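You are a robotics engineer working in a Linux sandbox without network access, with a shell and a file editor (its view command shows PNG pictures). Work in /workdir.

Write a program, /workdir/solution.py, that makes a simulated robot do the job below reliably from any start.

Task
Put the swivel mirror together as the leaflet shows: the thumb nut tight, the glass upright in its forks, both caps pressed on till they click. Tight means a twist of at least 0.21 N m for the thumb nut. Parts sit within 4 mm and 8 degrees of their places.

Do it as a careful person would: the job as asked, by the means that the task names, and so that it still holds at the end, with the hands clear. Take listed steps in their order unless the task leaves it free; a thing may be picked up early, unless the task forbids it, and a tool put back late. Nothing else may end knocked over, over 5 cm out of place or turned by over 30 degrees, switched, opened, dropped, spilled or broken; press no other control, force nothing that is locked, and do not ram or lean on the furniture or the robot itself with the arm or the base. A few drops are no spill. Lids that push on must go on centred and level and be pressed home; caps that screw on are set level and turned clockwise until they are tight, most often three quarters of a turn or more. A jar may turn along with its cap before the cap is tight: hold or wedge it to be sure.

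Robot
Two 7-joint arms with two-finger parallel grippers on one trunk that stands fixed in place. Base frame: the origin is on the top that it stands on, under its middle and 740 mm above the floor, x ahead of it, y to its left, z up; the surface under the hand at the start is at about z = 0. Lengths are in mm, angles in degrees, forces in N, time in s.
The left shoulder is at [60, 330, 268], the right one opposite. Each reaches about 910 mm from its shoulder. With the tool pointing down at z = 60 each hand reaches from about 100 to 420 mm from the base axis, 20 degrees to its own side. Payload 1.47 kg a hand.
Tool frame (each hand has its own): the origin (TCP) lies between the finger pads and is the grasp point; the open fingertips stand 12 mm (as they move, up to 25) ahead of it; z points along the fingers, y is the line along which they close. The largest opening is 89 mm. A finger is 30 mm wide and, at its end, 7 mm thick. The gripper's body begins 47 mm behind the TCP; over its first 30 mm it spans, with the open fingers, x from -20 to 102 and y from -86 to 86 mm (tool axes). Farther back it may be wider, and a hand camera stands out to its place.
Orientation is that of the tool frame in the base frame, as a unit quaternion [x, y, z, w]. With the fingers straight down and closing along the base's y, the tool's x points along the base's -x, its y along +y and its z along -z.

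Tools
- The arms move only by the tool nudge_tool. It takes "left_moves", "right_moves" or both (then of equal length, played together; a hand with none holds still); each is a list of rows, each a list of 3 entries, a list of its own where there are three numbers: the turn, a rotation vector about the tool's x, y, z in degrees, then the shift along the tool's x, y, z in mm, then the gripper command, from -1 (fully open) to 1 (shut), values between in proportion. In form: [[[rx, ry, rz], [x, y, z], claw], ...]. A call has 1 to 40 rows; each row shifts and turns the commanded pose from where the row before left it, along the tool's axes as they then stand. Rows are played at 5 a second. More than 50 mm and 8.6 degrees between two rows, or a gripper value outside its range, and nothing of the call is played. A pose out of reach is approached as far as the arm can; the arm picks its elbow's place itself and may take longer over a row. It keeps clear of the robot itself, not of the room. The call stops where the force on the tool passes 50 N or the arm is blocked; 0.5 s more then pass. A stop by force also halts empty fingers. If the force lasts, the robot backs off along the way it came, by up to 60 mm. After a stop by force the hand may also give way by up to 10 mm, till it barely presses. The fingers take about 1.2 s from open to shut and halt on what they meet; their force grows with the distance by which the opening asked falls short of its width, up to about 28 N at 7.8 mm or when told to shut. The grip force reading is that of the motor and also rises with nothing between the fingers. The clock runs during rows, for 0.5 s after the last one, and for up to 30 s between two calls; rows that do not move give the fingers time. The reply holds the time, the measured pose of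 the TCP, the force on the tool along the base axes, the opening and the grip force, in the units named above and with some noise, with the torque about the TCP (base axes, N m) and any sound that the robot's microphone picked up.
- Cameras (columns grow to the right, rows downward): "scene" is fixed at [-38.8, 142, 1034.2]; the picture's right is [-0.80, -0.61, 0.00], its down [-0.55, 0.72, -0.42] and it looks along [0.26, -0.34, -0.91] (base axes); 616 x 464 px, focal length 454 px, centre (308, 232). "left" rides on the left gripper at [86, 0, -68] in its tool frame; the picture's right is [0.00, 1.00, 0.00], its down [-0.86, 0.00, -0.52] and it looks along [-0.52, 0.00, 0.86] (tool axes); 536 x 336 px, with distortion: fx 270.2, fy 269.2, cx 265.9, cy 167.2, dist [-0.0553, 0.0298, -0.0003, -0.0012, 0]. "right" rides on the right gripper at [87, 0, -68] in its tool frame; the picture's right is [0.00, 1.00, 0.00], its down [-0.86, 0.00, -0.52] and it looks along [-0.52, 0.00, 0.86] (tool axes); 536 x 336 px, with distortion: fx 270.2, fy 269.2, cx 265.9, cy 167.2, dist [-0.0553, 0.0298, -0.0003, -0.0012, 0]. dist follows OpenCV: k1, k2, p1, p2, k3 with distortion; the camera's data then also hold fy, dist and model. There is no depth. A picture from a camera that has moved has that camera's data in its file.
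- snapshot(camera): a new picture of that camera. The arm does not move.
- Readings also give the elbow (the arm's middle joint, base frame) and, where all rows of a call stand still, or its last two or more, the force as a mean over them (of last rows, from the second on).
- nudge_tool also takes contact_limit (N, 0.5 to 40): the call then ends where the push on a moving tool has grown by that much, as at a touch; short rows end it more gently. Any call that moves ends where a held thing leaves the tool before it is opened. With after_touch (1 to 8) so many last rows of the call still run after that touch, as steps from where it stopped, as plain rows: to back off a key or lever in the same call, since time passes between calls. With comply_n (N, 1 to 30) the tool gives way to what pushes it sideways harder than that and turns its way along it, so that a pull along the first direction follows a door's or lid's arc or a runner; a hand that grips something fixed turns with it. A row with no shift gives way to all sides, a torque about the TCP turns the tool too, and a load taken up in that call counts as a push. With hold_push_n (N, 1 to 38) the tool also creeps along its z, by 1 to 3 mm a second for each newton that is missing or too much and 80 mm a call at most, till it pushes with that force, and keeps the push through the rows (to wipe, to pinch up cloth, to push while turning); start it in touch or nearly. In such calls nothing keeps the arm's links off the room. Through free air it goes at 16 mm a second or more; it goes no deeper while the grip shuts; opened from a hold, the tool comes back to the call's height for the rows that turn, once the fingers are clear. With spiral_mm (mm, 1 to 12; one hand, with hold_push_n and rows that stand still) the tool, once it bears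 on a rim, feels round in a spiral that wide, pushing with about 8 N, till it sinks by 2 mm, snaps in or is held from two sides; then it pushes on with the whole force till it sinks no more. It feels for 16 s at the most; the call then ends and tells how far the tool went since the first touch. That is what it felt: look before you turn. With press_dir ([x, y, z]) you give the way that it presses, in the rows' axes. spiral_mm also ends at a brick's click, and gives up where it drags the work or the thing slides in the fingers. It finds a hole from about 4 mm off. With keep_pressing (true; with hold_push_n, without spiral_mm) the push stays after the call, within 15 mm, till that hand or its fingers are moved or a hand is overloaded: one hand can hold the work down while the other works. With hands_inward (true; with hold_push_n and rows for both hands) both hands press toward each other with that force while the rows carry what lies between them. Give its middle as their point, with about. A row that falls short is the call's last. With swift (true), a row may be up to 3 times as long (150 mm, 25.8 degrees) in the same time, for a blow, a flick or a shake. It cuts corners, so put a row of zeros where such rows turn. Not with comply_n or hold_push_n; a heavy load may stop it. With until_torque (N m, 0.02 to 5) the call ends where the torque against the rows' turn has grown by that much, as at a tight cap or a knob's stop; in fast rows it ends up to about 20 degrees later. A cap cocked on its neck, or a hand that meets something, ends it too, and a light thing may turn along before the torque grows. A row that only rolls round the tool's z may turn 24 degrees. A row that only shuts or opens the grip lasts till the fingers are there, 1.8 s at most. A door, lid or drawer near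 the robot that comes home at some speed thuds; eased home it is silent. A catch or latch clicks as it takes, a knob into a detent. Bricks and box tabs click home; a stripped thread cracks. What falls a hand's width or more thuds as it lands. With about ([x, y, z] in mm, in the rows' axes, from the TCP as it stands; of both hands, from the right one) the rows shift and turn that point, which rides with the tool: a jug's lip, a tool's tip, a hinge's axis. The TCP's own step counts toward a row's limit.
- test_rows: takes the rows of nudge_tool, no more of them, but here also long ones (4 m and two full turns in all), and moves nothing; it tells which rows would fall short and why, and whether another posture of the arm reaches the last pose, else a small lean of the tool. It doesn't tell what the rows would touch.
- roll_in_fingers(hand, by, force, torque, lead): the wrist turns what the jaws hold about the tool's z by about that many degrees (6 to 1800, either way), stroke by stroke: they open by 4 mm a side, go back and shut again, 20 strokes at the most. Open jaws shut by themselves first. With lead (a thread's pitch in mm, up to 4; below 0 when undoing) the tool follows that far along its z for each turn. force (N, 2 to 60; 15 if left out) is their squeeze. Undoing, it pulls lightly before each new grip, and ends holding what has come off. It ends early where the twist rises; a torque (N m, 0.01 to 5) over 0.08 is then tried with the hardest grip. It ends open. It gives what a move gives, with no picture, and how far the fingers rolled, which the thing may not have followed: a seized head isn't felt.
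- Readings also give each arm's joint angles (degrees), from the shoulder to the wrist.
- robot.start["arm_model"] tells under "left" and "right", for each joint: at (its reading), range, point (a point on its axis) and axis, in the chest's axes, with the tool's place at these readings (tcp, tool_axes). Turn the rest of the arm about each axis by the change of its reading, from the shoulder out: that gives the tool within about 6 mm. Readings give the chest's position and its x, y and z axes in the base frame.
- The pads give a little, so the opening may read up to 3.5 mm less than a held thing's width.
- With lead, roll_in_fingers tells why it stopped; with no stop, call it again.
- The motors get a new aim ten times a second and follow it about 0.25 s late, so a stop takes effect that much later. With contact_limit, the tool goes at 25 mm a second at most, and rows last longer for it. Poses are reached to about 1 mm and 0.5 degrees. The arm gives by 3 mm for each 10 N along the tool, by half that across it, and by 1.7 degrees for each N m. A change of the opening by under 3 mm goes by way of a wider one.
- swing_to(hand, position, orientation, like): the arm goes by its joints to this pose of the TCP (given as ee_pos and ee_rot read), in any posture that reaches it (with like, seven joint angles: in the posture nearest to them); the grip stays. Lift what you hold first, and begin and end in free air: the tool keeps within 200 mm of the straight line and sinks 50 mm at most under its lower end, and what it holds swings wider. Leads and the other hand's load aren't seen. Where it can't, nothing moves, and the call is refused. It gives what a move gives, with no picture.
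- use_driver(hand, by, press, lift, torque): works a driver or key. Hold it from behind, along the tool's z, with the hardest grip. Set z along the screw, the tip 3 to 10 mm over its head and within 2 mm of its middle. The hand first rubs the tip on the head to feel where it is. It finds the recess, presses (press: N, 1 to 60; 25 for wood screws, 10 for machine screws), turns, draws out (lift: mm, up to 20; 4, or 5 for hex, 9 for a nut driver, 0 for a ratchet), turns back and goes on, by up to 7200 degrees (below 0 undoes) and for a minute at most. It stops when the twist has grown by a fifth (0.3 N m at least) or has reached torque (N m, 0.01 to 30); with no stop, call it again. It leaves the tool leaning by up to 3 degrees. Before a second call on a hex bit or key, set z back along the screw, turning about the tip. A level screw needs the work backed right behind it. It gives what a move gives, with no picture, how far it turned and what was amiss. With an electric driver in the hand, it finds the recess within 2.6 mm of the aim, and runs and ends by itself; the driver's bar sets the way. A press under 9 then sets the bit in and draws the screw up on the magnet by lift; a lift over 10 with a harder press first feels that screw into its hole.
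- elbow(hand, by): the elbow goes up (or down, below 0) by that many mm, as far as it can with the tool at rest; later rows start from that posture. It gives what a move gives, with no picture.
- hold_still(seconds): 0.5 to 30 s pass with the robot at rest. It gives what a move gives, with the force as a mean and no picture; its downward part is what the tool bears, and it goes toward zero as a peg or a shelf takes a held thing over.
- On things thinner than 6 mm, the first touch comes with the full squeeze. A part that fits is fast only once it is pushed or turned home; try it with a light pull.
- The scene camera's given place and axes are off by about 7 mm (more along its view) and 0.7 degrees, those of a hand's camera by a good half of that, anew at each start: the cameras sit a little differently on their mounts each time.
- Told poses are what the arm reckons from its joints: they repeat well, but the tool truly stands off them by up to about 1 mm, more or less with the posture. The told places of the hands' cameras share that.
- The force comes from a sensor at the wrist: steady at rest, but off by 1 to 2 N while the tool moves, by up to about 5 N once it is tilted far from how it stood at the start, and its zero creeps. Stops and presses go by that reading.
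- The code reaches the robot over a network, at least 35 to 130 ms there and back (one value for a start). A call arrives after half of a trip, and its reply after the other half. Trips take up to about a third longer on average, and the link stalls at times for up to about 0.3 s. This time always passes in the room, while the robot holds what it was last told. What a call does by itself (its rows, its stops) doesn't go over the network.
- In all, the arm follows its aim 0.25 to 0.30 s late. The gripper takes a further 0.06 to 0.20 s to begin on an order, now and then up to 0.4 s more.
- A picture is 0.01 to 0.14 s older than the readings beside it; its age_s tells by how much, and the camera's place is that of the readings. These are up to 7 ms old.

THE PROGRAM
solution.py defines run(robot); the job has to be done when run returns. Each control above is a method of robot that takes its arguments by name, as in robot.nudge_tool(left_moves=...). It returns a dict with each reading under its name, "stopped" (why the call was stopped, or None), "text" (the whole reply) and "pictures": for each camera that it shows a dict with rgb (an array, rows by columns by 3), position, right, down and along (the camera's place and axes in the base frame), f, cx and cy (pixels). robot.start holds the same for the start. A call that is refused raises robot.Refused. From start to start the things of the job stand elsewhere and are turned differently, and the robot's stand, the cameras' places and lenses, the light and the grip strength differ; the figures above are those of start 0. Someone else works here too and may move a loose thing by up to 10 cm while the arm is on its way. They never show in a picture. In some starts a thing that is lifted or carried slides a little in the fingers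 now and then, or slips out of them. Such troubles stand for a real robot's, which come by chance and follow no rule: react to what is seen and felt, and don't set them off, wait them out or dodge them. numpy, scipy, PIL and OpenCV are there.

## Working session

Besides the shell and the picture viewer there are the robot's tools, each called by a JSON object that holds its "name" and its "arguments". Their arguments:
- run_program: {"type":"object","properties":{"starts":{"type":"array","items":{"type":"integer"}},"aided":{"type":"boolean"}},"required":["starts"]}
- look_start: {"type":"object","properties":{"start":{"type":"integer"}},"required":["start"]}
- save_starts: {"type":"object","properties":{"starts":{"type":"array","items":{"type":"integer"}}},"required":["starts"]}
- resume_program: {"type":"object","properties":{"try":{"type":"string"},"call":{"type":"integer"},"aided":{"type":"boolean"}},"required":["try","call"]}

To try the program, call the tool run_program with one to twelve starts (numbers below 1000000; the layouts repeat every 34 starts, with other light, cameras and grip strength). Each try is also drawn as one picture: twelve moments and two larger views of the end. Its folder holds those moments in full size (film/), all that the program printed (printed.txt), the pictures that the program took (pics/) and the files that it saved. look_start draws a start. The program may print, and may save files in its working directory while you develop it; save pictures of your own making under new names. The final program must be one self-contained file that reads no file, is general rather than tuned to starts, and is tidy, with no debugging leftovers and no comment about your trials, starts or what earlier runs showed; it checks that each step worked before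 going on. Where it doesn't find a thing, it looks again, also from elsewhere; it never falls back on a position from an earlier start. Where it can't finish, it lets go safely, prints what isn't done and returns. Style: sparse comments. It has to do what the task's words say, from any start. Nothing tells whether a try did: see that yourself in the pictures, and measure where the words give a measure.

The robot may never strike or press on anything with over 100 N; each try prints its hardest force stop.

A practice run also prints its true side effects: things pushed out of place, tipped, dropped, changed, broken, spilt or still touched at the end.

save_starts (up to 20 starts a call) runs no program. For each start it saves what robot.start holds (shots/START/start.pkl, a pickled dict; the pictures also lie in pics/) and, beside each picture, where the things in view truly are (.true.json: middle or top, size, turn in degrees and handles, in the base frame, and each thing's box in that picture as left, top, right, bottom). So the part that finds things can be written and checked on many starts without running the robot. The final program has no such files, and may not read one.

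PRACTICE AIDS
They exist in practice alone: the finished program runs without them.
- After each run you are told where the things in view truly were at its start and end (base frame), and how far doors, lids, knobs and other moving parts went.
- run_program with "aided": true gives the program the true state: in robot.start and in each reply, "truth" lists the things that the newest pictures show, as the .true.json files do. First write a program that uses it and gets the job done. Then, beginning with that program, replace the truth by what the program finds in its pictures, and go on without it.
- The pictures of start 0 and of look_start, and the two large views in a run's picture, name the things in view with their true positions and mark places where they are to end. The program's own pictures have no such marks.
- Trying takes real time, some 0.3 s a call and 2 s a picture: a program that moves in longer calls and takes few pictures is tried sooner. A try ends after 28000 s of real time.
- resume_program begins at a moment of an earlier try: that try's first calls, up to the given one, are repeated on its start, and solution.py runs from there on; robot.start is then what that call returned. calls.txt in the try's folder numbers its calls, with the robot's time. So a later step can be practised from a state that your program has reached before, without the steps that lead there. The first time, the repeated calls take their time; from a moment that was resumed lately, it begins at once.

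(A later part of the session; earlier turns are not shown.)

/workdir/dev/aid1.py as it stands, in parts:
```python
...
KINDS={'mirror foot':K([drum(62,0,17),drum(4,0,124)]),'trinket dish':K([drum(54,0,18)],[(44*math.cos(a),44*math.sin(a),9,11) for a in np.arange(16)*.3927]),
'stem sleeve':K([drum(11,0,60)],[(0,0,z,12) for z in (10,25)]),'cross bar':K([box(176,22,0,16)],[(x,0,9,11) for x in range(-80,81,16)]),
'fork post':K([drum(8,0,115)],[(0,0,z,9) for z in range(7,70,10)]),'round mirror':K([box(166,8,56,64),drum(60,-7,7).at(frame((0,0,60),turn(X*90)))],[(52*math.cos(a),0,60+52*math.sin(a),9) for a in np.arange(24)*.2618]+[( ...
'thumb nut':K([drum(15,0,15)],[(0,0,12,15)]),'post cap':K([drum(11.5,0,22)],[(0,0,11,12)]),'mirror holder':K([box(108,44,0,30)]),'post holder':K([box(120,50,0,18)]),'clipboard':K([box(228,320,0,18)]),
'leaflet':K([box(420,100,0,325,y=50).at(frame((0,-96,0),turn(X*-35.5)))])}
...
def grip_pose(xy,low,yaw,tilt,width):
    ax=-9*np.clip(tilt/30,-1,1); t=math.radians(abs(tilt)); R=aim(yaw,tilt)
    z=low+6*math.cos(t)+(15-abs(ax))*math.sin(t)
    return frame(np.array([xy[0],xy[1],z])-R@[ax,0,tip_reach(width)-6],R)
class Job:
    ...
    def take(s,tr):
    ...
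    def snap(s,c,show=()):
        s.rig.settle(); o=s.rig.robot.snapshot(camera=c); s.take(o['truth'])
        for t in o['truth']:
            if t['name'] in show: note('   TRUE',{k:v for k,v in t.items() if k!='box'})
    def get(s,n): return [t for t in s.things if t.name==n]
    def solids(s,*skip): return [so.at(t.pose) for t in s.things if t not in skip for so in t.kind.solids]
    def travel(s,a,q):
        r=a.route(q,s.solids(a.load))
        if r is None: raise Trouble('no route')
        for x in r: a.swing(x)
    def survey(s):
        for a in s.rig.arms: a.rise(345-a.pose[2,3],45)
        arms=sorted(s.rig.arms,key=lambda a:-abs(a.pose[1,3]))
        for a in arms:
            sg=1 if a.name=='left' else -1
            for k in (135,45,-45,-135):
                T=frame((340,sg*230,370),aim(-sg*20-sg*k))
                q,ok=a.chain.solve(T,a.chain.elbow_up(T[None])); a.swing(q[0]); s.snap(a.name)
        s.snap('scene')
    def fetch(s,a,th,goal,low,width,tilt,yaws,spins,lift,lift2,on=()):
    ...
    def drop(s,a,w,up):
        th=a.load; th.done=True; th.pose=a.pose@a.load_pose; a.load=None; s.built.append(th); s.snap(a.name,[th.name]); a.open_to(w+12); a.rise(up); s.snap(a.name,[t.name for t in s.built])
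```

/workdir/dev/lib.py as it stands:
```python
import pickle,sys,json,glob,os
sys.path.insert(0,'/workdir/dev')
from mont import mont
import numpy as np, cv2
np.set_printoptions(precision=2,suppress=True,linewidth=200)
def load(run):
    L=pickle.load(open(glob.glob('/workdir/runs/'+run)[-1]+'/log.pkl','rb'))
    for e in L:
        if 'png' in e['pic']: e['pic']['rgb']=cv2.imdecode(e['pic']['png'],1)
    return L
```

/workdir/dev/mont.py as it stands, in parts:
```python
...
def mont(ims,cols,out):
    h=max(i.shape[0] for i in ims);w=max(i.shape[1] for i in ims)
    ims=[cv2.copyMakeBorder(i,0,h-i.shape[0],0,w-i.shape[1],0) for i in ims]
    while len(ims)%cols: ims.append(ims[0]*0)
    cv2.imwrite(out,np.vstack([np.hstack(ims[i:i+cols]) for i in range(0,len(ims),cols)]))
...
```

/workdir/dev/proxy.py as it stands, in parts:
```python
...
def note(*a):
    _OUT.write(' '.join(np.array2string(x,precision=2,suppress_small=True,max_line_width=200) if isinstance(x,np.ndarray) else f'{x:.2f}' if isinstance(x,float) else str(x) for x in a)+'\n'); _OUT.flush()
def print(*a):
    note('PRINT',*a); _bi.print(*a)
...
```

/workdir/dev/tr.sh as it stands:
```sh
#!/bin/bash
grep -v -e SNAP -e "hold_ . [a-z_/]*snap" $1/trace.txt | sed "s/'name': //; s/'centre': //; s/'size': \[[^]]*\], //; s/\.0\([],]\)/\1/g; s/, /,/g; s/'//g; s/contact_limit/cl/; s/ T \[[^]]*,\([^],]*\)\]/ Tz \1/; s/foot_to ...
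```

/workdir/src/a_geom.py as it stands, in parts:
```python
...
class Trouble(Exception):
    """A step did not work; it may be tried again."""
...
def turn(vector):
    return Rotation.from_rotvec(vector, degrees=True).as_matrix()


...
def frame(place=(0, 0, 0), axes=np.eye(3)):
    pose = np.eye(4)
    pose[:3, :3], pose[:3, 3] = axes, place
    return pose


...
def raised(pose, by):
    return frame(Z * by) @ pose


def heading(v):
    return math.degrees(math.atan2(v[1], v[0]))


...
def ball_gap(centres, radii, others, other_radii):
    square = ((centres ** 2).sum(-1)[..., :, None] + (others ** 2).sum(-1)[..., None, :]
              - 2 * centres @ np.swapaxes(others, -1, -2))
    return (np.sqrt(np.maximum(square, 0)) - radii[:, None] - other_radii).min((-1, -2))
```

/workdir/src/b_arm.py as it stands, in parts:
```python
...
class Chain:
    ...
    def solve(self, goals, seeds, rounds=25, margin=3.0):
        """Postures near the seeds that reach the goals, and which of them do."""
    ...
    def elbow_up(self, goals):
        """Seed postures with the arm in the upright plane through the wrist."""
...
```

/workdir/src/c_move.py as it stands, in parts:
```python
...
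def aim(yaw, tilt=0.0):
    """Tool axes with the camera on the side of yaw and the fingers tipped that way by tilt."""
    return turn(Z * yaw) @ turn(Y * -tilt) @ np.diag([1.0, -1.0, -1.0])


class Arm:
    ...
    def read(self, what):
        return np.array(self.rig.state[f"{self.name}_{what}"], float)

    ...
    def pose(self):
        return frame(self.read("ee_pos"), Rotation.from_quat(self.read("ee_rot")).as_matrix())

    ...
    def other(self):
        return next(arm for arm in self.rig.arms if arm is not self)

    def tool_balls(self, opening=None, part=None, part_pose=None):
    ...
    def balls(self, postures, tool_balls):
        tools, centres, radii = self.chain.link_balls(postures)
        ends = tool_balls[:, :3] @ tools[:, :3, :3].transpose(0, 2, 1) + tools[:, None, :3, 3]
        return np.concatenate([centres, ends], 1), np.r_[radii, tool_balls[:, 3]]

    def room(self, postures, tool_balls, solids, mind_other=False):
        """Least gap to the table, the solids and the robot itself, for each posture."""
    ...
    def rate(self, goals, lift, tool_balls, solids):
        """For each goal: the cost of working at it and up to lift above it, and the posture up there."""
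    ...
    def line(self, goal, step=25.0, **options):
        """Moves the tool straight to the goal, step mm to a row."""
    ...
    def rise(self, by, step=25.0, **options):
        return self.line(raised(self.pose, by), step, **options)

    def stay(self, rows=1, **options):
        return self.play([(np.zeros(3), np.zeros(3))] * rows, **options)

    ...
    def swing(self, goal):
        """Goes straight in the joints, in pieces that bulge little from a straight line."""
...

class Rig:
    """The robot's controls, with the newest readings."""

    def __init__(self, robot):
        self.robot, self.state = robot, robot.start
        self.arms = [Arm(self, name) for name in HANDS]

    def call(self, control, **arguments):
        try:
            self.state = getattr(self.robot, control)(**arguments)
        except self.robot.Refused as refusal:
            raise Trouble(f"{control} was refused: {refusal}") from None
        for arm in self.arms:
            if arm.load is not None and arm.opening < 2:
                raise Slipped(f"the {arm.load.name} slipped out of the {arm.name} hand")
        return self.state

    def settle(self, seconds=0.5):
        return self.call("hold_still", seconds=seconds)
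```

```bash
cd /workdir && python3 - <<'E'
import json,glob
for f in sorted(glob.glob('/workdir/shots/23/pics/*scene*.true.json')):
    for t in json.load(open(f))['things']: print(t)
E
dev/tr.sh runs/008_start23 230 | grep -n -A40 "fetch thumb" | head -90
```

```text
{'name': 'mirror foot', 'centre': [407.0, -80.0, 62.0], 'size': [124.0, 124.0, 124.0], 'yaw': -173.0, 'tilt': 0, 'foot_top_z': [0.0, 124.0], 'box': [193, 233, 262, 306]}
{'name': 'trinket dish', 'centre': [181.0, 17.0, 9.0], 'size': [108.0, 108.0, 18.0], 'yaw': -86.0, 'tilt': 0, 'foot_top_z': [0.0, 18.0], 'box': [233, 362, 302, 428]}
{'name': 'stem sleeve', 'centre': [153.0, -81.0, 30.0], 'size': [22.0, 22.0, 60.0], 'yaw': 98.0, 'tilt': 0, 'foot_top_z': [0.0, 60.0], 'box': [318, 347, 333, 377]}
{'name': 'cross bar', 'centre': [387.0, -234.0, 8.0], 'size': [176.0, 22.0, 16.0], 'yaw': -176.0, 'tilt': 0, 'foot_top_z': [0.0, 16.0], 'box': [262, 206, 336, 267]}
{'name': 'fork post', 'centre': [216.0, -214.0, 61.0], 'size': [16.0, 16.0, 115.0], 'yaw': -119.0, 'tilt': 0, 'foot_top_z': [3.0, 118.0], 'box': [350, 257, 364, 298]}
{'name': 'fork post', 'centre': [185.0, -270.0, 61.0], 'size': [16.0, 16.0, 115.0], 'yaw': -119.0, 'tilt': 0, 'foot_top_z': [3.0, 118.0], 'box': [385, 250, 401, 291]}
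{'name': 'round mirror', 'centre': [399.0, -389.0, 64.0], 'size': [166.0, 14.0, 120.0], 'yaw': -95.0, 'tilt': 1, 'foot_top_z': [3.0, 125.0], 'box': [318, 145, 384, 198]}
{'name': 'thumb nut', 'centre': [400.0, 196.0, 8.0], 'size': [30.0, 30.0, 15.0], 'yaw': 155.0, 'tilt': 0, 'foot_top_z': [0.0, 15.0], 'box': [84, 362, 105, 382]}
{'name': 'post cap', 'centre': [506.0, -310.0, 11.0], 'size': [23.0, 23.0, 22.0], 'yaw': 129.0, 'tilt': 0, 'foot_top_z': [0.0, 22.0], 'box': [281, 176, 292, 189]}
{'name': 'post cap', 'centre': [342.0, -599.0, 11.0], 'size': [23.0, 23.0, 22.0], 'yaw': -24.0, 'tilt': 0, 'foot_top_z': [0.0, 22.0], 'box': [432, 151, 439, 162]}
{'name': 'mirror holder', 'centre': [399.0, -389.0, 15.0], 'size': [108.0, 44.0, 30.0], 'yaw': -95.0, 'tilt': 0, 'foot_top_z': [0.0, 30.0], 'box': [323, 174, 378, 213]}
{'name': 'leaflet', 'centre': [669.0, -29.0, 133.0], 'size': [420.0, 193.0, 265.0], 'yaw': -85.0, 'tilt': 0, 'foot_top_z': [0.0, 265.0], 'box': [4, 38, 235, 302]}
{'name': 'clipboard', 'centre': [630.0, -630.0, 9.0], 'size': [228.0, 320.0, 18.0], 'yaw': -96.0, 'tilt': 0, 'foot_top_z': [0.0, 18.0], 'box': [276, 44, 431, 147]}
{'name': 'post holder', 'centre': [200.0, -242.0, 9.0], 'size': [120.0, 50.0, 18.0], 'yaw': -119.0, 'tilt': 0, 'foot_top_z': [0.0, 18.0], 'box': [335, 273, 409, 314]}
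90:== fetch thumb nut 2.31
91-#97 118/251 nudge r fetch/open_to/stay  [405.6,-78.4,191.4] F [0.1,0,0.1] Tz 0 op 51.60 0.00 
92-#98 120/253 swing r fetch/travel/swing dq 0 q [57,39,0,86,0,55,7] [400.1,196.4,86.5] F [0,0.1,0] Tz 0.01 op 51.60 0.00 
93-   TRUE {thumb nut,[400,196,8],yaw: 155,tilt: 0,z: [0,15]}
94-#101 123/258 nudge r fetch/line  [400.4,196.4,39.2] F [0.3,0.2,0.8] Tz 0.01 op 51.60 0.10 
95-#102 124/259 hold_ r fetch  [399.7,195.7,38.4] F [0,0.2,0.1] Tz 0.01 op 51.60 0.10 
96-#103 125/260 nudge r fetch/line {cl: 5} [400.1,196.1,26.8] F [0.2,0,0.3] Tz 0.01 op 51.60 0.20 
97-   TRUE {thumb nut,[400,196,8],yaw: 155,tilt: 0,z: [0,15]}
98-#106 127/264 nudge r fetch/open_to/stay  [400,196,27.1] F [-0.1,-0.1,0.3] Tz 0.01 op 27.60 27.80 
99-#107 128/267 nudge r fetch/rise/line  [399.8,196.1,86.7] F [-0.1,0,-0.5] Tz 0 op 27.60 27.20 
100-   TRUE {thumb nut,[400,196,68],yaw: 163,tilt: 0,z: [60,75]}
101-#110 132/275 swing r fetch/travel/swing dq 3 q [38,-4,-2,130,0,54,6] [407.2,-78.8,178.2] F [0,0,-0.5] Tz 0 op 27.60 27.80 
102-   TRUE {mirror foot,[407,-80,62],yaw: -173,tilt: 0,z: [0,124]}
103-   TRUE {thumb nut,[407,-79,159],yaw: 143,tilt: 0,z: [151,167]}
104-#113 135/281 nudge r line  [406.9,-80.3,153] F [-0.3,0.4,-0.3] Tz 0 op 27.60 27.50 
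105-#114 136/286 nudge r rise/line {cl: 3} [406.8,-79.8,146.6] F [-0.4,1.5,-0.6] Tz 0.01 op 27.60 27.60 STOP row 6 (right hand): touch
106-peck 0 0 [406.7  -79.83 120.23]
107-   TRUE {thumb nut,[407,-80,127],yaw: 143,tilt: 0,z: [119,134]}
108-#117 140/300 nudge r  {until_torque: 0.3,hold_push_n: 4} [405.9,-80.6,145.9] F [-4.6,-1.7,3.6] Tz 0.03 op 27.60 27.80 
109-   TRUE {mirror foot,[407,-80,62],yaw: -173,tilt: 0,z: [0,124]}
110-   TRUE {cross bar,[406,-79,104],yaw: -70,tilt: 0,z: [96,112]}
111-   TRUE {thumb nut,[407,-80,126],yaw: -7,tilt: 0,z: [119,134]}
112-#120 143/308 nudge r open_to/stay  [405.8,-80.6,145.8] F [0,0.4,0.1] Tz 0.01 op 42.00 0.00 
113-#121 146/312 nudge r   [406.9,-80,144.2] F [0.1,0,0] Tz 0 op 42.00 0.10 
114-#122 147/315 nudge r open_to/stay  [407,-79.9,144] F [0,0.2,-0.1] Tz 0.03 op 28.80 28.00 
115-#123 152/333 nudge r  {until_torque: 0.3,hold_push_n: 4} [406.8,-79.1,142.4] F [-0.7,1,3.1] Tz 0.03 op 27.60 27.40 
116-   TRUE {mirror foot,[407,-79,62],yaw: -173,tilt: 0,z: [0,124]}
117-   TRUE {cross bar,[406,-79,104],yaw: -70,tilt: 0,z: [96,112]}
118-   TRUE {thumb nut,[407,-79,125],yaw: 28,tilt: 0,z: [118,133]}
119-#126 154/340 nudge r open_to/stay  [407.1,-79.4,140.2] F [-0.3,0,-0.2] Tz 0 op 42.00 0.00 
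120-#127 158/343 nudge r   [406.9,-79.8,140.4] F [-0.1,0.2,0.2] Tz 0 op 42.00 0.10 
121-#128 159/346 nudge r open_to/stay  [406.8,-79.5,140.4] F [-0.7,1.4,0.3] Tz -0.01 op 29.50 28.00 
122-#129 164/364 nudge r  {until_torque: 0.3,hold_push_n: 4} [406.2,-80.2,138.5] F [-3.4,-1.7,3.8] Tz 0.02 op 27.60 27.50 
123-   TRUE {mirror foot,[407,-79,62],yaw: -173,tilt: 0,z: [0,124]}
124-   TRUE {cross bar,[407,-79,104],yaw: -70,tilt: 0,z: [96,112]}
125-   TRUE {thumb nut,[407,-79,124],yaw: 88,tilt: 0,z: [117,132]}
126-#132 167/372 nudge r open_to/stay  [406.2,-80.2,138.4] F [0,0.1,0.3] Tz 0 op 41.50 0.10 
127-#133 170/376 nudge r   [407.2,-79.7,137.2] F [0,-0.1,0] Tz -0.01 op 41.50 0.10 
128-#134 171/379 nudge r open_to/stay  [407.2,-79.7,137.1] F [0.1,-0.1,0.1] Tz 0.01 op 29.20 27.30 
129-#135 176/406 nudge r  {until_torque: 0.3,hold_push_n: 4} [409.2,-78.7,136.1] F [2.1,1.1,4.7] Tz 0.09 op 27.60 28.00 
130-   TRUE {mirror foot,[409,-79,62],yaw: -177,tilt: 0,z: [0,124]}
```

View /workdir/runs/008_start23/film.png

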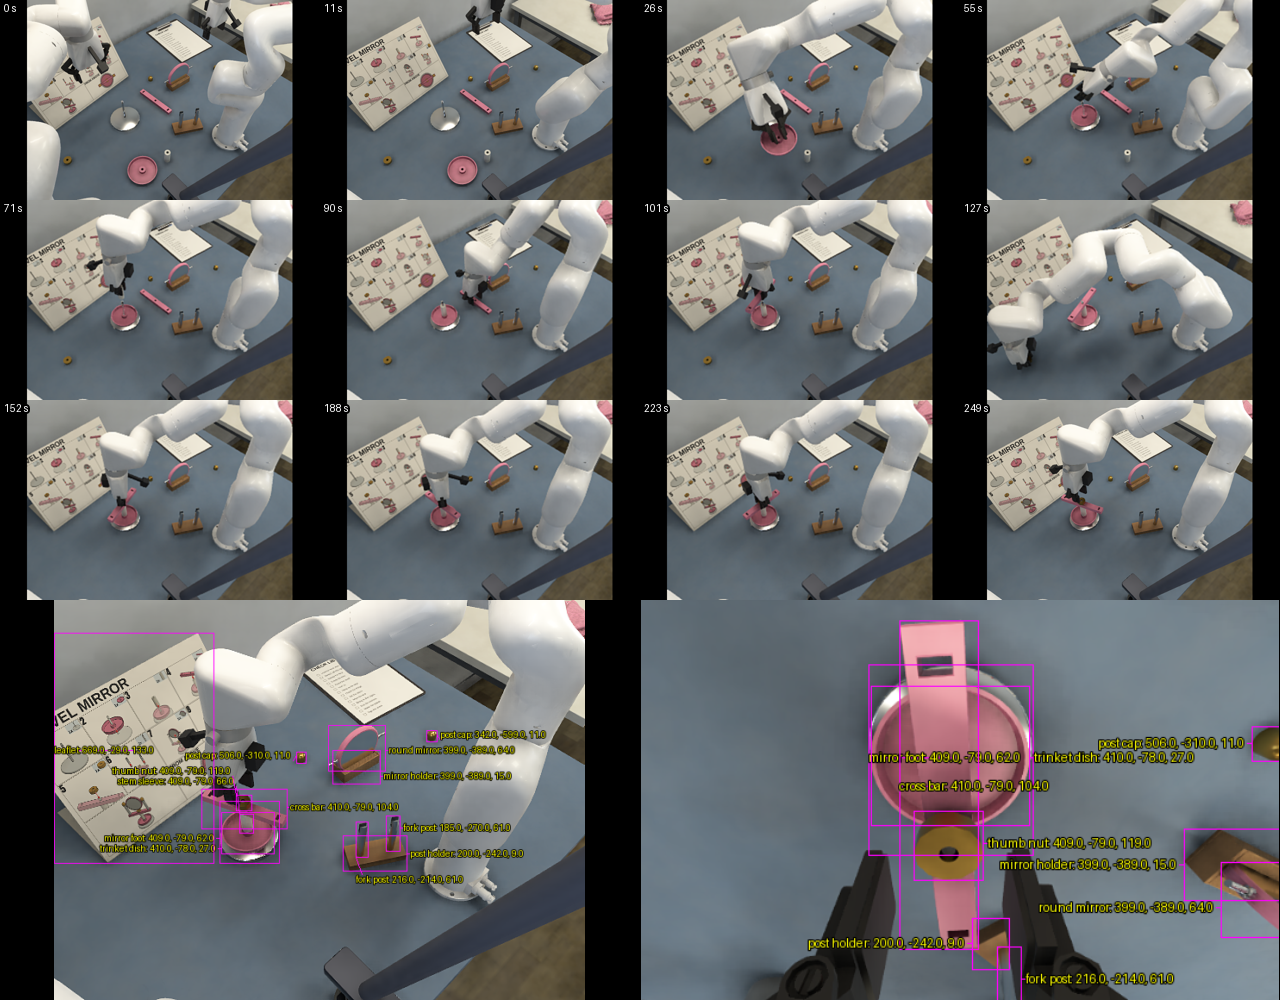

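```bash
cd /workdir && dev/tr.sh runs/008_start23 230 | sed -n '130,180p' | grep -v -e "open_to" | cut -c1-200; echo; dev/tr.sh runs/008_start18 230 | tail -52 | grep -v open_to | cut -c1-200 | head -36
```

```text
   TRUE {mirror foot,[409,-79,62],yaw: -177,tilt: 0,z: [0,124]}
   TRUE {cross bar,[409,-79,104],yaw: 14,tilt: 0,z: [96,112]}
   TRUE {thumb nut,[409,-79,123],yaw: 122,tilt: 0,z: [116,131]}
#139 182/431 nudge r   [407.5,-80,135.1] F [1.1,-1.7,5.7] Tz 0.02 op 42.00 0.90 
#141 188/469 nudge r  {until_torque: 0.3,hold_push_n: 4} [405.4,-78.5,136.2] F [-1.8,3.1,2.2] Tz 0.1 op 27.60 28.20 
   TRUE {mirror foot,[407,-77,62],yaw: 169,tilt: 0,z: [0,124]}
   TRUE {cross bar,[406,-77,104],yaw: 6,tilt: 0,z: [96,112]}
   TRUE {thumb nut,[407,-77,122],yaw: 174,tilt: 0,z: [115,130]}
#145 194/485 nudge r   [407.3,-80.1,135.7] F [0.2,0.2,0.4] Tz 0 op 41.50 0.00 
#147 200/518 nudge r  {until_torque: 0.3,hold_push_n: 4} [408.6,-78.1,136.3] F [2,3.3,3] Tz 0.05 op 27.60 28.00 
   TRUE {mirror foot,[409,-78,62],yaw: 166,tilt: 0,z: [0,124]}
   TRUE {cross bar,[409,-79,104],yaw: 71,tilt: 0,z: [96,112]}
   TRUE {thumb nut,[409,-78,121],yaw: -150,tilt: 0,z: [113,128]}
#151 206/543 nudge r   [406.6,-79.9,132.7] F [-0.1,0.2,0.2] Tz -0.02 op 42.00 0.10 
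#153 212/574 nudge r  {until_torque: 0.3,hold_push_n: 4} [408.5,-79.2,131.2] F [-0.3,-0.7,5.2] Tz 0.01 op 27.60 28.00 
   TRUE {mirror foot,[409,-78,62],yaw: 166,tilt: 0,z: [0,124]}
   TRUE {cross bar,[409,-78,104],yaw: 74,tilt: 0,z: [96,112]}
   TRUE {thumb nut,[409,-78,120],yaw: -92,tilt: 0,z: [112,127]}
#157 217/591 nudge r   [407.1,-80.2,128.4] F [0,0.6,-0.2] Tz -0.01 op 41.50 0.10 
#159 224/625 nudge r  {until_torque: 0.35,hold_push_n: 4} [408.8,-77.4,128.1] F [1.9,2.1,4.9] Tz 0.03 op 29.50 27.50 
   TRUE {mirror foot,[409,-79,62],yaw: 166,tilt: 0,z: [0,124]}
   TRUE {cross bar,[410,-79,104],yaw: 95,tilt: 0,z: [96,112]}
   TRUE {thumb nut,[409,-79,120],yaw: 168,tilt: 0,z: [112,127]}
#163 228/639 nudge r   [407.3,-79.9,124.3] F [-0.1,-0.1,0.2] Tz 0 op 41.50 0.00 
#165 235/672 nudge r  {until_torque: 0.35,hold_push_n: 15} [408.1,-78.5,123.1] F [-0.7,-0.1,1] Tz -0.01 op 27.10 27.70 STOP row 19 (right hand): the torque grew by the amount asked
   TRUE {mirror foot,[409,-79,62],yaw: 166,tilt: 0,z: [0,124]}
   TRUE {cross bar,[409,-79,104],yaw: 136,tilt: 0,z: [96,112]}
   TRUE {thumb nut,[409,-79,119],yaw: 105,tilt: 0,z: [112,127]}
#169 239/688 nudge r   [408.5,-78.9,123.2] F [-0.7,-0.4,0.9] Tz -0.05 op 42.00 1.30 
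#171 244/711 nudge r  {until_torque: 0.35,hold_push_n: 25} [412.5,-77.5,99.4] F [0.2,-0.8,0.9] Tz 0.05 op 24.00 28.10 STOP row 12 (right hand): the torque grew by the amount asked
   TRUE {mirror foot,[409,-79,62],yaw: -177,tilt: 0,z: [0,124]}
   TRUE {cross bar,[410,-79,104],yaw: -156,tilt: 0,z: [96,112]}
   TRUE {thumb nut,[409,-79,119],yaw: 134,tilt: 0,z: [112,127]}
#175 247/721 nudge r rise/line  [412.2,-77.5,169.5] F [0.4,0.5,0] Tz -0.01 op 41.50 0.10 
   TRUE {mirror foot,[409,-79,62],yaw: -177,tilt: 0,z: [0,124]}
   TRUE {cross bar,[410,-79,104],yaw: -156,tilt: 0,z: [96,112]}
   TRUE {thumb nut,[409,-79,119],yaw: 134,tilt: 0,z: [112,127]}
Traceback (most recent call last):

#149 212/526 nudge r   [414.6,-185,135.2] F [0.2,0.1,0] Tz 0.01 op 42.50 0.10 
#151 219/572 nudge r  {until_torque: 0.3,hold_push_n: 4} [416.2,-185,135.9] F [2.2,-2,6.6] Tz 0.12 op 27.50 27.10 
   TRUE {mirror foot,[416,-185,62],yaw: -38,tilt: 0,z: [0,124]}
   TRUE {cross bar,[415,-185,104],yaw: 29,tilt: 0,z: [96,112]}
   TRUE {thumb nut,[416,-185,120],yaw: -65,tilt: 0,z: [113,128]}
#155 225/597 nudge r   [414.3,-185.2,132.9] F [0,0.2,0.4] Tz 0.01 op 41.90 0.10 
#157 230/624 nudge r  {until_torque: 0.3,hold_push_n: 4} [414.2,-184.3,132] F [-2.1,0.9,1.2] Tz 0.02 op 27.50 26.80 STOP row 15 (right hand): the torque grew by the amount asked
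   TRUE {mirror foot,[414,-184,62],yaw: -42,tilt: 0,z: [0,124]}
   TRUE {cross bar,[415,-184,104],yaw: 154,tilt: 0,z: [96,112]}
   TRUE {thumb nut,[414,-184,119],yaw: 86,tilt: 0,z: [112,127]}
#161 234/636 nudge r   [414.6,-184.6,132.2] F [-2.2,1,1.5] Tz -0.02 op 41.90 0.60 
#163 240/662 nudge r  {until_torque: 0.35,hold_push_n: 4} [415.7,-184.2,131.9] F [-0.8,1.3,0.1] Tz 0 op 29.20 26.40 STOP row 12 (right hand): the torque grew by the amount asked
   TRUE {mirror foot,[417,-184,62],yaw: -42,tilt: 0,z: [0,124]}
   TRUE {cross bar,[417,-183,104],yaw: -122,tilt: 0,z: [96,112]}
   TRUE {thumb nut,[417,-184,119],yaw: 82,tilt: 0,z: [112,127]}
#167 245/680 nudge r   [415.9,-184.4,132] F [0,0.3,1.8] Tz -0.04 op 41.90 1.00 
#169 250/711 nudge r  {until_torque: 0.35,hold_push_n: 15} [416,-184.4,131.9] F [-0.6,0.7,0.9] Tz -0.01 op 27.50 27.10 STOP row 11 (right hand): the torque grew by the amount asked
   TRUE {mirror foot,[416,-183,62],yaw: -26,tilt: 0,z: [0,124]}
   TRUE {cross bar,[416,-184,104],yaw: -47,tilt: 0,z: [96,112]}
   TRUE {thumb nut,[416,-183,119],yaw: 101,tilt: 0,z: [112,127]}
#173 255/730 nudge r   [416.7,-183,135.8] F [-2.7,-1.2,13.4] Tz 0 op 42.50 1.20 
#175 260/759 nudge r  {until_torque: 0.35,hold_push_n: 25} [417.3,-182.7,136.8] F [-0.2,-1.5,5.1] Tz -0.01 op 29.20 27.50 STOP row 7 (right hand): the torque grew by the amount asked
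   TRUE {mirror foot,[416,-184,62],yaw: -13,tilt: 0,z: [0,124]}
   TRUE {cross bar,[416,-184,104],yaw: -27,tilt: 0,z: [96,112]}
   TRUE {thumb nut,[416,-184,119],yaw: 116,tilt: 0,z: [112,127]}
#179 265/777 nudge r rise/line  [416.1,-183.3,207] F [0.1,0.3,0.3] Tz 0 op 41.90 0.00 
   TRUE {mirror foot,[416,-184,62],yaw: -13,tilt: 0,z: [0,124]}
   TRUE {cross bar,[416,-184,104],yaw: -27,tilt: 0,z: [96,112]}
   TRUE {thumb nut,[416,-184,119],yaw: 116,tilt: 0,z: [112,127]}
Traceback (most recent call last):
  File "solution.py",line 568,in run
    try: _run(_Proxy(robot))
         ~~~~^^^^^^^^^^^^^^^
  File "solution.py",line 522,in run
    p=j.fetch(a,th,bar.pose@frame((74*sg,0,1)),62,16,0,[90,270],[0,180],75,40,on=j.get(post holder)); z=onto(p,97,112,6); j.drop(a,16,75)
  File "solution.py",line 478,in fetch
```

```bash
cd /workdir && python3 - <<'E'
import sys; sys.path.insert(0,'dev')
from lib import *
L=load('004_start19')
for i,e in enumerate(L): print(i,e.get('tag'),e.get('cam'),np.round(e['pic']['position']),np.round(e['pic']['along'],2))
E
cat dev/mont.py
```

```text
0 trinket dish left [345. 422. 156.] [ 0.11  0.   -0.99]
1 trinket dish left [302. 423.  94.] [ 0.59 -0.   -0.81]
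2 trinket dish left [354. 498.  93.] [ 0.2  -0.56 -0.81]
3 stem sleeve left [231. 431. 151.] [ 0.26 -0.09 -0.96]
4 stem sleeve left [214. 465. 115.] [ 0.5  -0.42 -0.75]
5 mirror foot left [190. 261. 173.] [ 0.46 -0.46 -0.75]
6 mirror foot left [280. 298. 171.] [-0.   -0.66 -0.75]
7 mirror foot left [250. 201. 145.] [ 0.55 -0.55 -0.63]
8 mirror foot left [257. 193. 194.] [ 0.19 -0.2  -0.96]
9 fork post left [188.  70. 252.] [ 0.64 -0.08 -0.76]
10 fork post left [190.  58. 158.] [ 0.5  -0.54 -0.68]
11 fork post left [200.  59. 184.] [ 0.15 -0.11 -0.98]
12 fork post left [221.  76. 167.] [ 0.   -0.51 -0.86]
13 fork post left [127.  47. 245.] [ 0.69 -0.14 -0.72]
14 round mirror left [127.  47. 245.] [ 0.69 -0.14 -0.72]
15 round mirror left [129.  48. 246.] [ 0.68 -0.14 -0.72]
16 round mirror left [129.  48. 246.] [ 0.68 -0.14 -0.72]
17 post cap left [129.  48. 245.] [ 0.68 -0.14 -0.72]
18 grip left [129.  48. 245.] [ 0.68 -0.14 -0.72]
19 grip left [129.  48. 245.] [ 0.68 -0.14 -0.72]
20 grip left [129.  48. 245.] [ 0.68 -0.14 -0.72]
21 grip left [129.  48. 245.] [ 0.68 -0.14 -0.72]
22 grip left [129.  48. 245.] [ 0.68 -0.14 -0.72]
import sys,glob,cv2,numpy as np
def mont(ims,cols,out):
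    h=max(i.shape[0] for i in ims);w=max(i.shape[1] for i in ims)
    ims=[cv2.copyMakeBorder(i,0,h-i.shape[0],0,w-i.shape[1],0) for i in ims]
    while len(ims)%cols: ims.append(ims[0]*0)
    cv2.imwrite(out,np.vstack([np.hstack(ims[i:i+cols]) for i in range(0,len(ims),cols)]))
if __name__=='__main__':
    cols=int(sys.argv[1]); sc=float(sys.argv[2]); ims=[]
    for f in sys.argv[3:]:
        im=cv2.resize(cv2.imread(f),None,fx=sc,fy=sc,interpolation=cv2.INTER_CUBIC if sc>1 else cv2.INTER_AREA)
        cv2.putText(im,f.split('/')[-1][:-4],(3,12),0,.4,(0,255,255),1); ims.append(im)
    mont(ims,cols,'view/m.png')
```

```bash
cd /workdir && python3 - <<'E'
import sys; sys.path.insert(0,'dev')
from lib import *
L=load('004_start19')
ims=[cv2.resize(L[i]['pic']['rgb'][:,:,::-1][20:300,110:430],None,fx=2,fy=2,interpolation=cv2.INTER_CUBIC) for i in (9,10,11,12)]
mont(ims,2,'view/m.png')
E
```

```text
(no output)
```

View /workdir/view/m.png

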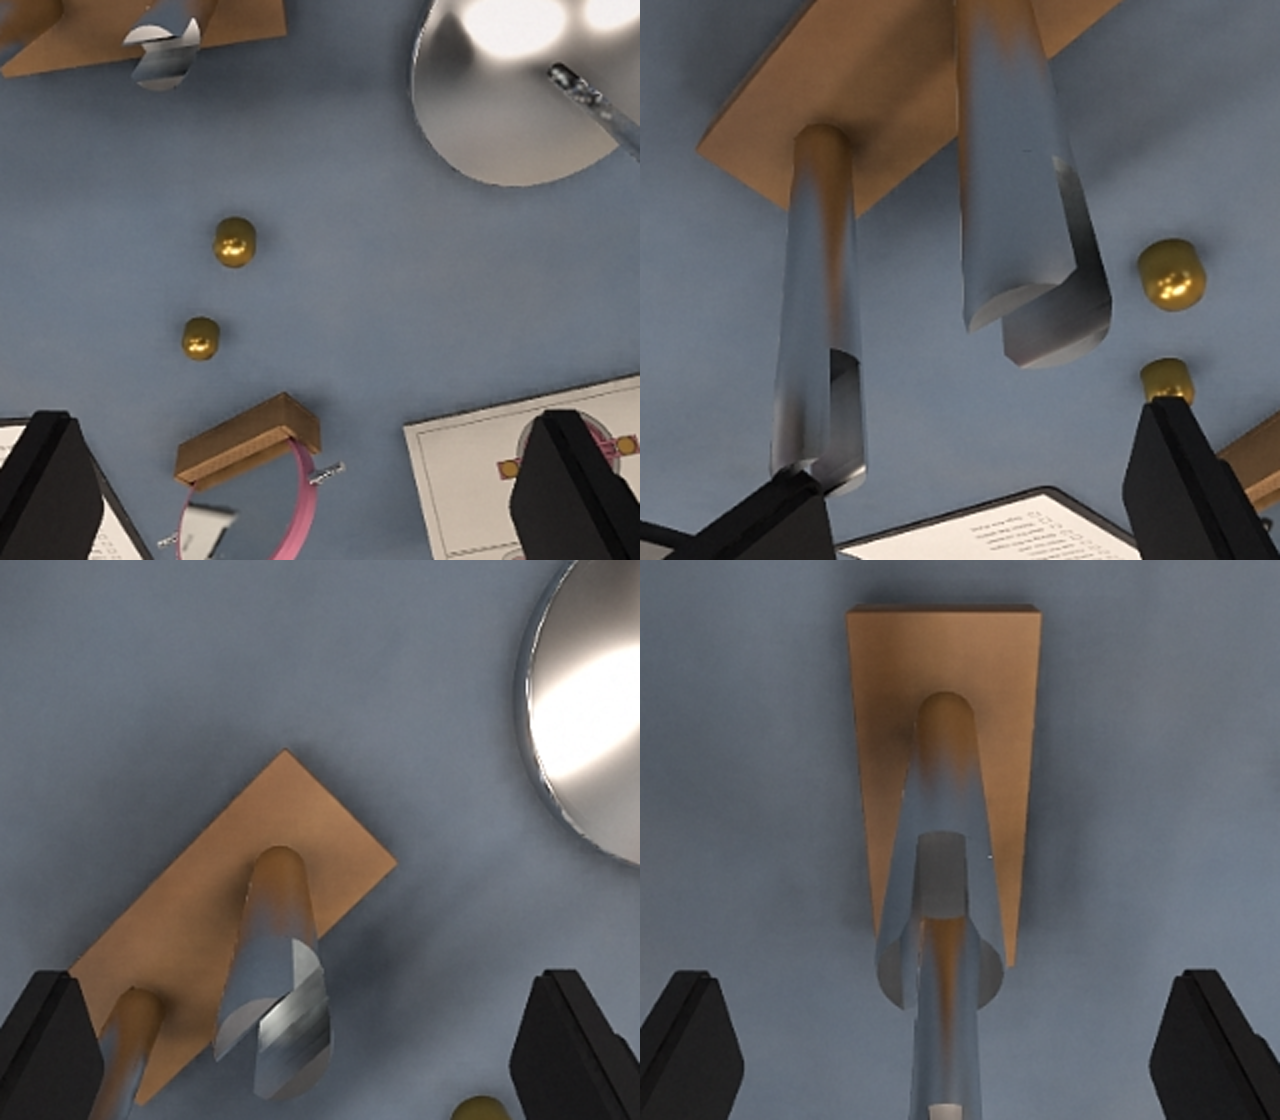

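```bash
cd /workdir && cat > dev/aid3.py <<'E'
def run(robot):
    note(list(robot.start.keys()))
    j=Job(robot); rig=j.rig; L,a=rig.arms
    a.claw=0; a.rise(150); j.snap('right')
    T=frame((400,-300,370),aim(0)); a.swing(a.chain.solve(T,a.chain.elbow_up(T[None]))[0][0]); j.snap('right'); j.snap('scene',list(KINDS))
    j.built=[t for n in('mirror foot','trinket dish','stem sleeve','cross bar','thumb nut') for t in j.get(n)]; A=list(range(0,360,15))
    bottom=lambda:(a.pose@a.load_pose)[2,3]
    def onto(p,z0,top=124,tol=2,sp=2.5):
        a.line(raised(p,top+4-z0)); j.snap(a.name,[a.load.name])
        for i in range(3):
            o=a.rise(z0-3-bottom(),3,contact_limit=4); note('bottom at',bottom()); j.snap(a.name,[a.load.name,'mirror foot'])
            if bottom()<z0+tol: break
            a.stay(3,hold_push_n=4,spiral_mm=sp,press_dir=(-a.pose[2,:3]).tolist()); note('bottom at',bottom()); j.snap(a.name,[a.load.name,'mirror foot'])
            if bottom()<z0+tol: break
        return bottom()
    bar=j.get('cross bar')[0]
    posts=j.get('fork post')
    for th,sg in zip(posts,(1,-1)):
        p=j.fetch(a,th,bar.pose@frame((74*sg,0,1)),66,16,0,[0,180],[0,180],75,40,on=j.get('post holder')); z=onto(p,97,112,6)
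        for f in(4,8,12):
            o=a.stay(5,hold_push_n=f); note('bottom',bottom()); j.snap(a.name,['fork post','mirror foot'])
        j.drop(a,16,75)
    z=posts[0].pose[2,3]
    m=j.get('round mirror')[0]
    p=j.fetch(a,m,bar.pose@frame((0,0,z+115-22-60-96)),92,14,0,[0,180],[0,180],60,45,on=j.get('mirror holder')); onto(p,z+115-22-60,z+115-57,8); j.drop(a,14,50)
    for th,sg in zip(j.get('post cap'),(1,-1)):
        p=j.fetch(a,th,bar.pose@frame((74*sg,0,z+115-12-96)),3,23,0,A,A,60,30)
        onto(p,z+115-12,z+115,10.5); j.snap(a.name,['post cap'])
        for f in(8,12,16,20,25):
            o=a.stay(6,hold_push_n=f); note('bottom',bottom()); j.snap(a.name,['post cap','mirror foot'])
            if 'click' in o['text']: break
        j.drop(a,23,70)
    j.snap('scene',[t.name for t in j.built])
E
cat src/a_geom.py src/b_arm.py src/c_move.py dev/aid1.py dev/aid3.py dev/proxy.py > solution.py
```

```text
(no output)
```

{"name": "resume_program", "arguments": {"try": "008_start23", "call": 176, "aided": true}}

```text
start 23: the program ran to its end; ended at 255 s after 8 calls; force stops 0; side effects: none; picture: runs/009_start23/film.png
truly, at the start (base frame, mm): mirror foot middle [407.0, -80.0, 62.0], turned -173.0 degrees; trinket dish middle [181.0, 17.0, 9.0], turned -86.0 degrees; stem sleeve middle [153.0, -81.0, 30.0], turned 98.0 degrees; cross bar middle [387.0, -234.0, 8.0], turned -176.0 degrees; fork post middle [216.0, -214.0, 61.0], turned -119.0 degrees; fork post middle [185.0, -270.0, 61.0], turned -119.0 degrees; round mirror middle [399.0, -389.0, 64.0], turned -95.0 degrees; thumb nut middle [400.0, 196.0, 8.0], turned 155.0 degrees; post cap middle [506.0, -310.0, 11.0], turned 129.0 degrees; post cap middle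 [342.0, -599.0, 11.0], turned -24.0 degrees; mirror holder middle [399.0, -389.0, 15.0], turned -95.0 degrees; leaflet middle [669.0, -29.0, 133.0], turned -85.0 degrees; clipboard middle [630.0, -630.0, 9.0], turned -96.0 degrees; post holder middle [200.0, -242.0, 9.0], turned -119.0 degrees
truly, at the end (base frame, mm): mirror foot middle [409.0, -79.0, 62.0], turned -177.0 degrees; trinket dish middle [410.0, -78.0, 27.0], turned 149.0 degrees; stem sleeve middle [409.0, -79.0, 66.0], turned 23.0 degrees; cross bar middle [410.0, -79.0, 104.0], turned -156.0 degrees; fork post middle [216.0, -214.0, 61.0], turned -119.0 degrees; fork post middle [185.0, -270.0, 61.0], turned -119.0 degrees; round mirror middle [399.0, -389.0, 64.0], turned -95.0 degrees; thumb nut middle [409.0, -79.0, 119.0], turned 134.0 degrees; post cap middle [506.0, -310.0, 11.0], turned 129.0 degrees; post cap middle [342.0, -599.0, 11.0], turned -24.0 degrees; mirror holder middle [399.0, -389.0, 15.0], turned -95.0 degrees; post holder middle [200.0, -242.0, 9.0], turned -119.0 degrees
CRASH Traceback (most recent call last):
  File "solution.py", line 553, in run
    try: _run(_Proxy(robot))
         ~~~~^^^^^^^^^^^^^^^
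  File "solution.py", line 504, in run
    p=j.fetch(a,th,bar.pose@frame((74*sg,0,1)),66,16,0,[0,180],[0,180],75,40,on=j.get('post holder')); z=onto(p,97,112,6)
  File "solution.py", line 478, in fetch
    note('== fetch',th.name,best[0]); _,g,q,p,q2,hold=best
                            ~~~~^^^
TypeError: 'NoneType' object is not subscriptable
```

```bash
cd /workdir && head -5 runs/009_start23/trace.txt | cut -c1-500; cat src/a_geom.py src/b_arm.py src/c_move.py dev/aid1.py > /tmp/s.py; python3 - <<'E'
import pickle,json,glob
exec(open('/tmp/s.py').read())
np.set_printoptions(precision=1,suppress=True,linewidth=200)
class R: pass
r=R(); r.start=pickle.load(open('runs/009_start23/start.pkl','rb'))
j=Job(r); j.take(json.load(open(glob.glob('shots/23/pics/*scene*.true.json')[0]))['things'])
a=j.rig.arms[1]
print([(t.name,t.pose[:3,3]) for t in j.things if 'post' in t.name])
for th in j.get('fork post'):
  c=th.pose[:3,3]; y0=heading(th.pose[:3,0])
  G=np.array([grip_pose(c,c[2]+66,y0+y,0,16) for y in range(0,360,45)])
  tb=a.tool_balls(38); so=j.solids(th,*j.get('post holder'))
  print(a.rate(G,75,tb,so))
  q,ok=a.chain.solve(G,a.chain.elbow_up(G)); print(ok,q,a.room(q,tb,so))
E
```

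```text
['stopped', 'text', 'time', 'left_ee_pos', 'left_ee_rot', 'left_force', 'left_mean force', 'left_wrist_torque', 'left_opening', 'left_finger_force', 'left_joint angles', 'left_elbow', 'right_ee_pos', 'right_ee_rot', 'right_force', 'right_mean force', 'right_wrist_torque', 'right_opening', 'right_finger_force', 'right_joint angles', 'right_elbow', 'chest position', 'chest axes', 'truth', 'pictures', 'arm_model']
#1 250/720 nudge r rise/line  [412.7, -78.7, 318.7] F [0.2, 0.2, 0.1] T [-0.02, 0.04, -0.01] op 44.90 0.00 
#2 251/721 hold_ r snap  [412.8, -78.2, 318.6] F [-0.2, 0.0, 0.2] T [0.01, -0.01, 0.0] op 44.90 0.10 
#3 SNAP 1 right snap
#4 253/725 swing r swing dq 0 q [5, -26, 0, 118, 0, 88, 5] [399.9, -300.2, 369.8] F [-0.2, 0.3, 0.1] T [-0.03, -0.02, -0.01] op 44.90 0.10 
[('fork post', array([ 216., -214.,    3.])), ('fork post', array([ 185., -270.,    3.])), ('post cap', array([ 506., -310.,    0.])), ('post cap', array([ 342., -599.,    0.])), ('post holder', array([ 200., -242.,    0.]))]
(array([inf, inf, inf, inf, inf, inf, inf, inf]), array([[0., 0., 0., 0., 0., 0., 0.],
       [0., 0., 0., 0., 0., 0., 0.],
       [0., 0., 0., 0., 0., 0., 0.],
       [0., 0., 0., 0., 0., 0., 0.],
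       [0., 0., 0., 0., 0., 0., 0.],
       [0., 0., 0., 0., 0., 0., 0.],
       [0., 0., 0., 0., 0., 0., 0.],
       [0., 0., 0., 0., 0., 0., 0.]]))
[False False False False False False False False] [[  36.6  -52.5    0.   178.    -0.    52.3  155.6]
 [  36.6  -52.5    0.   178.    -0.    52.3  110.6]
 [  36.6  -52.6    0.   178.    -0.    52.3   65.6]
 [  36.6  -52.6    0.   178.    -0.    52.4   20.6]
 [  36.6  -52.6   -0.   178.    -0.    52.4  -24.4]
 [  36.6  -52.6   -0.   178.    -0.    52.3  -69.4]
 [  36.6  -52.5   -0.   178.    -0.    52.3 -114.4]
 [  36.6  -52.5   -0.   178.    -0.    52.3 -159.4]] [41.4 35.5 22.5 39.8 41.4 35.6 22.4 39.6]
(array([inf, inf, inf, inf, inf, inf, inf, inf]), array([[0., 0., 0., 0., 0., 0., 0.],
       [0., 0., 0., 0., 0., 0., 0.],
       [0., 0., 0., 0., 0., 0., 0.],
       [0., 0., 0., 0., 0., 0., 0.],
       [0., 0., 0., 0., 0., 0., 0.],
       [0., 0., 0., 0., 0., 0., 0.],
       [0., 0., 0., 0., 0., 0., 0.],
       [0., 0., 0., 0., 0., 0., 0.]]))
[False False False False False False False False] [[  25.6  -93.1   -0.   178.    -0.    83.6  144.6]
 [  25.6  -93.2    0.   178.    -0.    83.6   99.6]
 [  25.6  -93.2    0.   178.    -0.    83.7   54.6]
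 [  25.6  -93.3   -0.   178.    -0.    83.7    9.6]
 [  25.6  -93.3   -0.   178.    -0.    83.7  -35.4]
 [  25.6  -93.2   -0.   178.    -0.    83.7  -80.4]
 [  25.6  -93.2   -0.   178.    -0.    83.6 -125.4]
 [  25.6  -93.1   -0.   178.    -0.    83.6 -170.4]] [ 12.9  23.5  32.5  10.2  21.7  23.4  19.4 -19.1]
```

```bash
cd /workdir && python3 - <<'E'
s=open('dev/aid3.py').read()
s=s.replace("""    posts=j.get('fork post')
""","""    posts=j.get('fork post')
    def park(x):
        T=frame((300,400 if x is L else -480,370),aim(0)); x.swing(x.chain.solve(T,x.chain.elbow_up(T[None]))[0][0])
    R=a; park(R); a=L
""").replace("""    z=posts[0].pose[2,3]
""","""    z=posts[0].pose[2,3]; L.rise(60); park(L); a=R
""").replace("    note(list(robot.start.keys()))\n","")
open('dev/aid3.py','w').write(s)
E
cat src/a_geom.py src/b_arm.py src/c_move.py dev/aid1.py dev/aid3.py dev/proxy.py > solution.py
```

```text
(no output)
```

{"name": "resume_program", "arguments": {"try": "008_start23", "call": 176, "aided": true}}

```text
start 23: the program ran to its end; ended at 258 s after 10 calls; force stops 0; side effects: none; picture: runs/010_start23/film.png
truly, at the start (base frame, mm): mirror foot middle [407.0, -80.0, 62.0], turned -173.0 degrees; trinket dish middle [181.0, 17.0, 9.0], turned -86.0 degrees; stem sleeve middle [153.0, -81.0, 30.0], turned 98.0 degrees; cross bar middle [387.0, -234.0, 8.0], turned -176.0 degrees; fork post middle [216.0, -214.0, 61.0], turned -119.0 degrees; fork post middle [185.0, -270.0, 61.0], turned -119.0 degrees; round mirror middle [399.0, -389.0, 64.0], turned -95.0 degrees; thumb nut middle [400.0, 196.0, 8.0], turned 155.0 degrees; post cap middle [506.0, -310.0, 11.0], turned 129.0 degrees; post cap middle [342.0, -599.0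, 11.0], turned -24.0 degrees; mirror holder middle [399.0, -389.0, 15.0], turned -95.0 degrees; leaflet middle [669.0, -29.0, 133.0], turned -85.0 degrees; clipboard middle [630.0, -630.0, 9.0], turned -96.0 degrees; post holder middle [200.0, -242.0, 9.0], turned -119.0 degrees
truly, at the end (base frame, mm): mirror foot middle [409.0, -79.0, 62.0], turned -177.0 degrees; trinket dish middle [410.0, -78.0, 27.0], turned 149.0 degrees; stem sleeve middle [409.0, -79.0, 66.0], turned 23.0 degrees; cross bar middle [410.0, -79.0, 104.0], turned -156.0 degrees; fork post middle [216.0, -214.0, 61.0], turned -119.0 degrees; fork post middle [185.0, -270.0, 61.0], turned -119.0 degrees; round mirror middle [399.0, -389.0, 64.0], turned -95.0 degrees; thumb nut middle [409.0, -79.0, 119.0], turned 134.0 degrees; post cap middle [506.0, -310.0, 11.0], turned 129.0 degrees; post cap middle [342.0, -599.0, 11.0], turned -24.0 degrees; mirror holder middle [399.0, -389.0, 15.0], turned -95.0 degrees; post holder middle [200.0, -242.0, 9.0], turned -119.0 degrees
CRASH Traceback (most recent call last):
  File "solution.py", line 555, in run
    try: _run(_Proxy(robot))
         ~~~~^^^^^^^^^^^^^^^
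  File "solution.py", line 506, in run
    p=j.fetch(a,th,bar.pose@frame((74*sg,0,1)),66,16,0,[0,180],[0,180],75,40,on=j.get('post holder')); z=onto(p,97,112,6)
  File "solution.py", line 479, in fetch
    a.open_to(width+22); s.travel(a,q); s.snap(a.name,[th.name])
                         ~~~~~~~~^^^^^
  File "solution.py", line 457, in travel
    if r is None: raise Trouble('no route')
                  ^^^^^^^^^^^^^^^^^^^^^^^^^
<run_path>.Trouble: no route
```

```bash
cd /workdir && python3 - <<'E'
s=open('src/c_move.py').read()
s=s.replace('''

class Rig:''','''
    def make_way(self, postures, solids):
        """Moves aside if the other arm needs the room to pass through these postures."""
        stops = [self.other.posture, *postures]
        path = np.vstack([np.linspace(a, b, 6) for a, b in zip(stops, stops[1:])])
        centres, radii = self.other.balls(path, self.other.tool_balls())
        weight = np.tile([0, 70, 70, 70, 70, 0], len(postures))
        goals = np.array([frame(self.chain.shoulder * (1, 1, 0) + turn(Z * way) @ (out, 0, height), aim(way))
                          for way in range(-135, 136, 15) for out, height in ((300, 330), (420, 330), (260, 450))])
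        rests, reached = self.chain.solve(goals, self.chain.elbow_up(goals))
        rests = np.vstack([self.posture, rests[reached & (self.room(rests, self.tool_balls(), solids) > 25)]])
        own = self.balls(rests, self.tool_balls())
        gap = np.min([ball_gap(*own, c, radii) + w for c, w in zip(centres, weight)], 0)
        if gap[0] > 80:
            return
        merit = np.minimum(gap, 130) - np.abs(rests - self.posture)[:, :4].max(1) / 5 - np.abs(rests[:, 0]) / 5
        for index in np.argsort(-merit)[:6]:
            if index == 0 or self.follow_route(rests[index], solids):
                return

    def follow_route(self, goal, solids):
        route = self.route(goal, solids)
        for posture in route or ():
            self.swing(posture)
        return route is not None

    def travel(self, goal, solids, then=()):
        self.other.make_way([goal, *then], solids)
        if not self.follow_route(goal, solids):
            raise Trouble(f"the {self.name} arm has no clear way")


class Rig:''')
open('src/c_move.py','w').write(s)
s=open('dev/aid1.py').read()
a=s.index("    def travel"); b=s.index("    def survey")
s=s[:a]+"    def travel(s,a,q,then=()): a.travel(q,s.solids(a.load),then)\n"+s[b:]
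s=s.replace("s.travel(a,q);","s.travel(a,q,[q2]);")
open('dev/aid1.py','w').write(s)
s=open('dev/aid3.py').read()
s=s.replace("R=a; park(R); a=L","R=a; a=L").replace("L.rise(60); park(L); a=R","a=R")
open('dev/aid3.py','w').write(s)
E
cat src/a_geom.py src/b_arm.py src/c_move.py dev/aid1.py dev/aid3.py dev/proxy.py > solution.py
```

```text
(no output)
```

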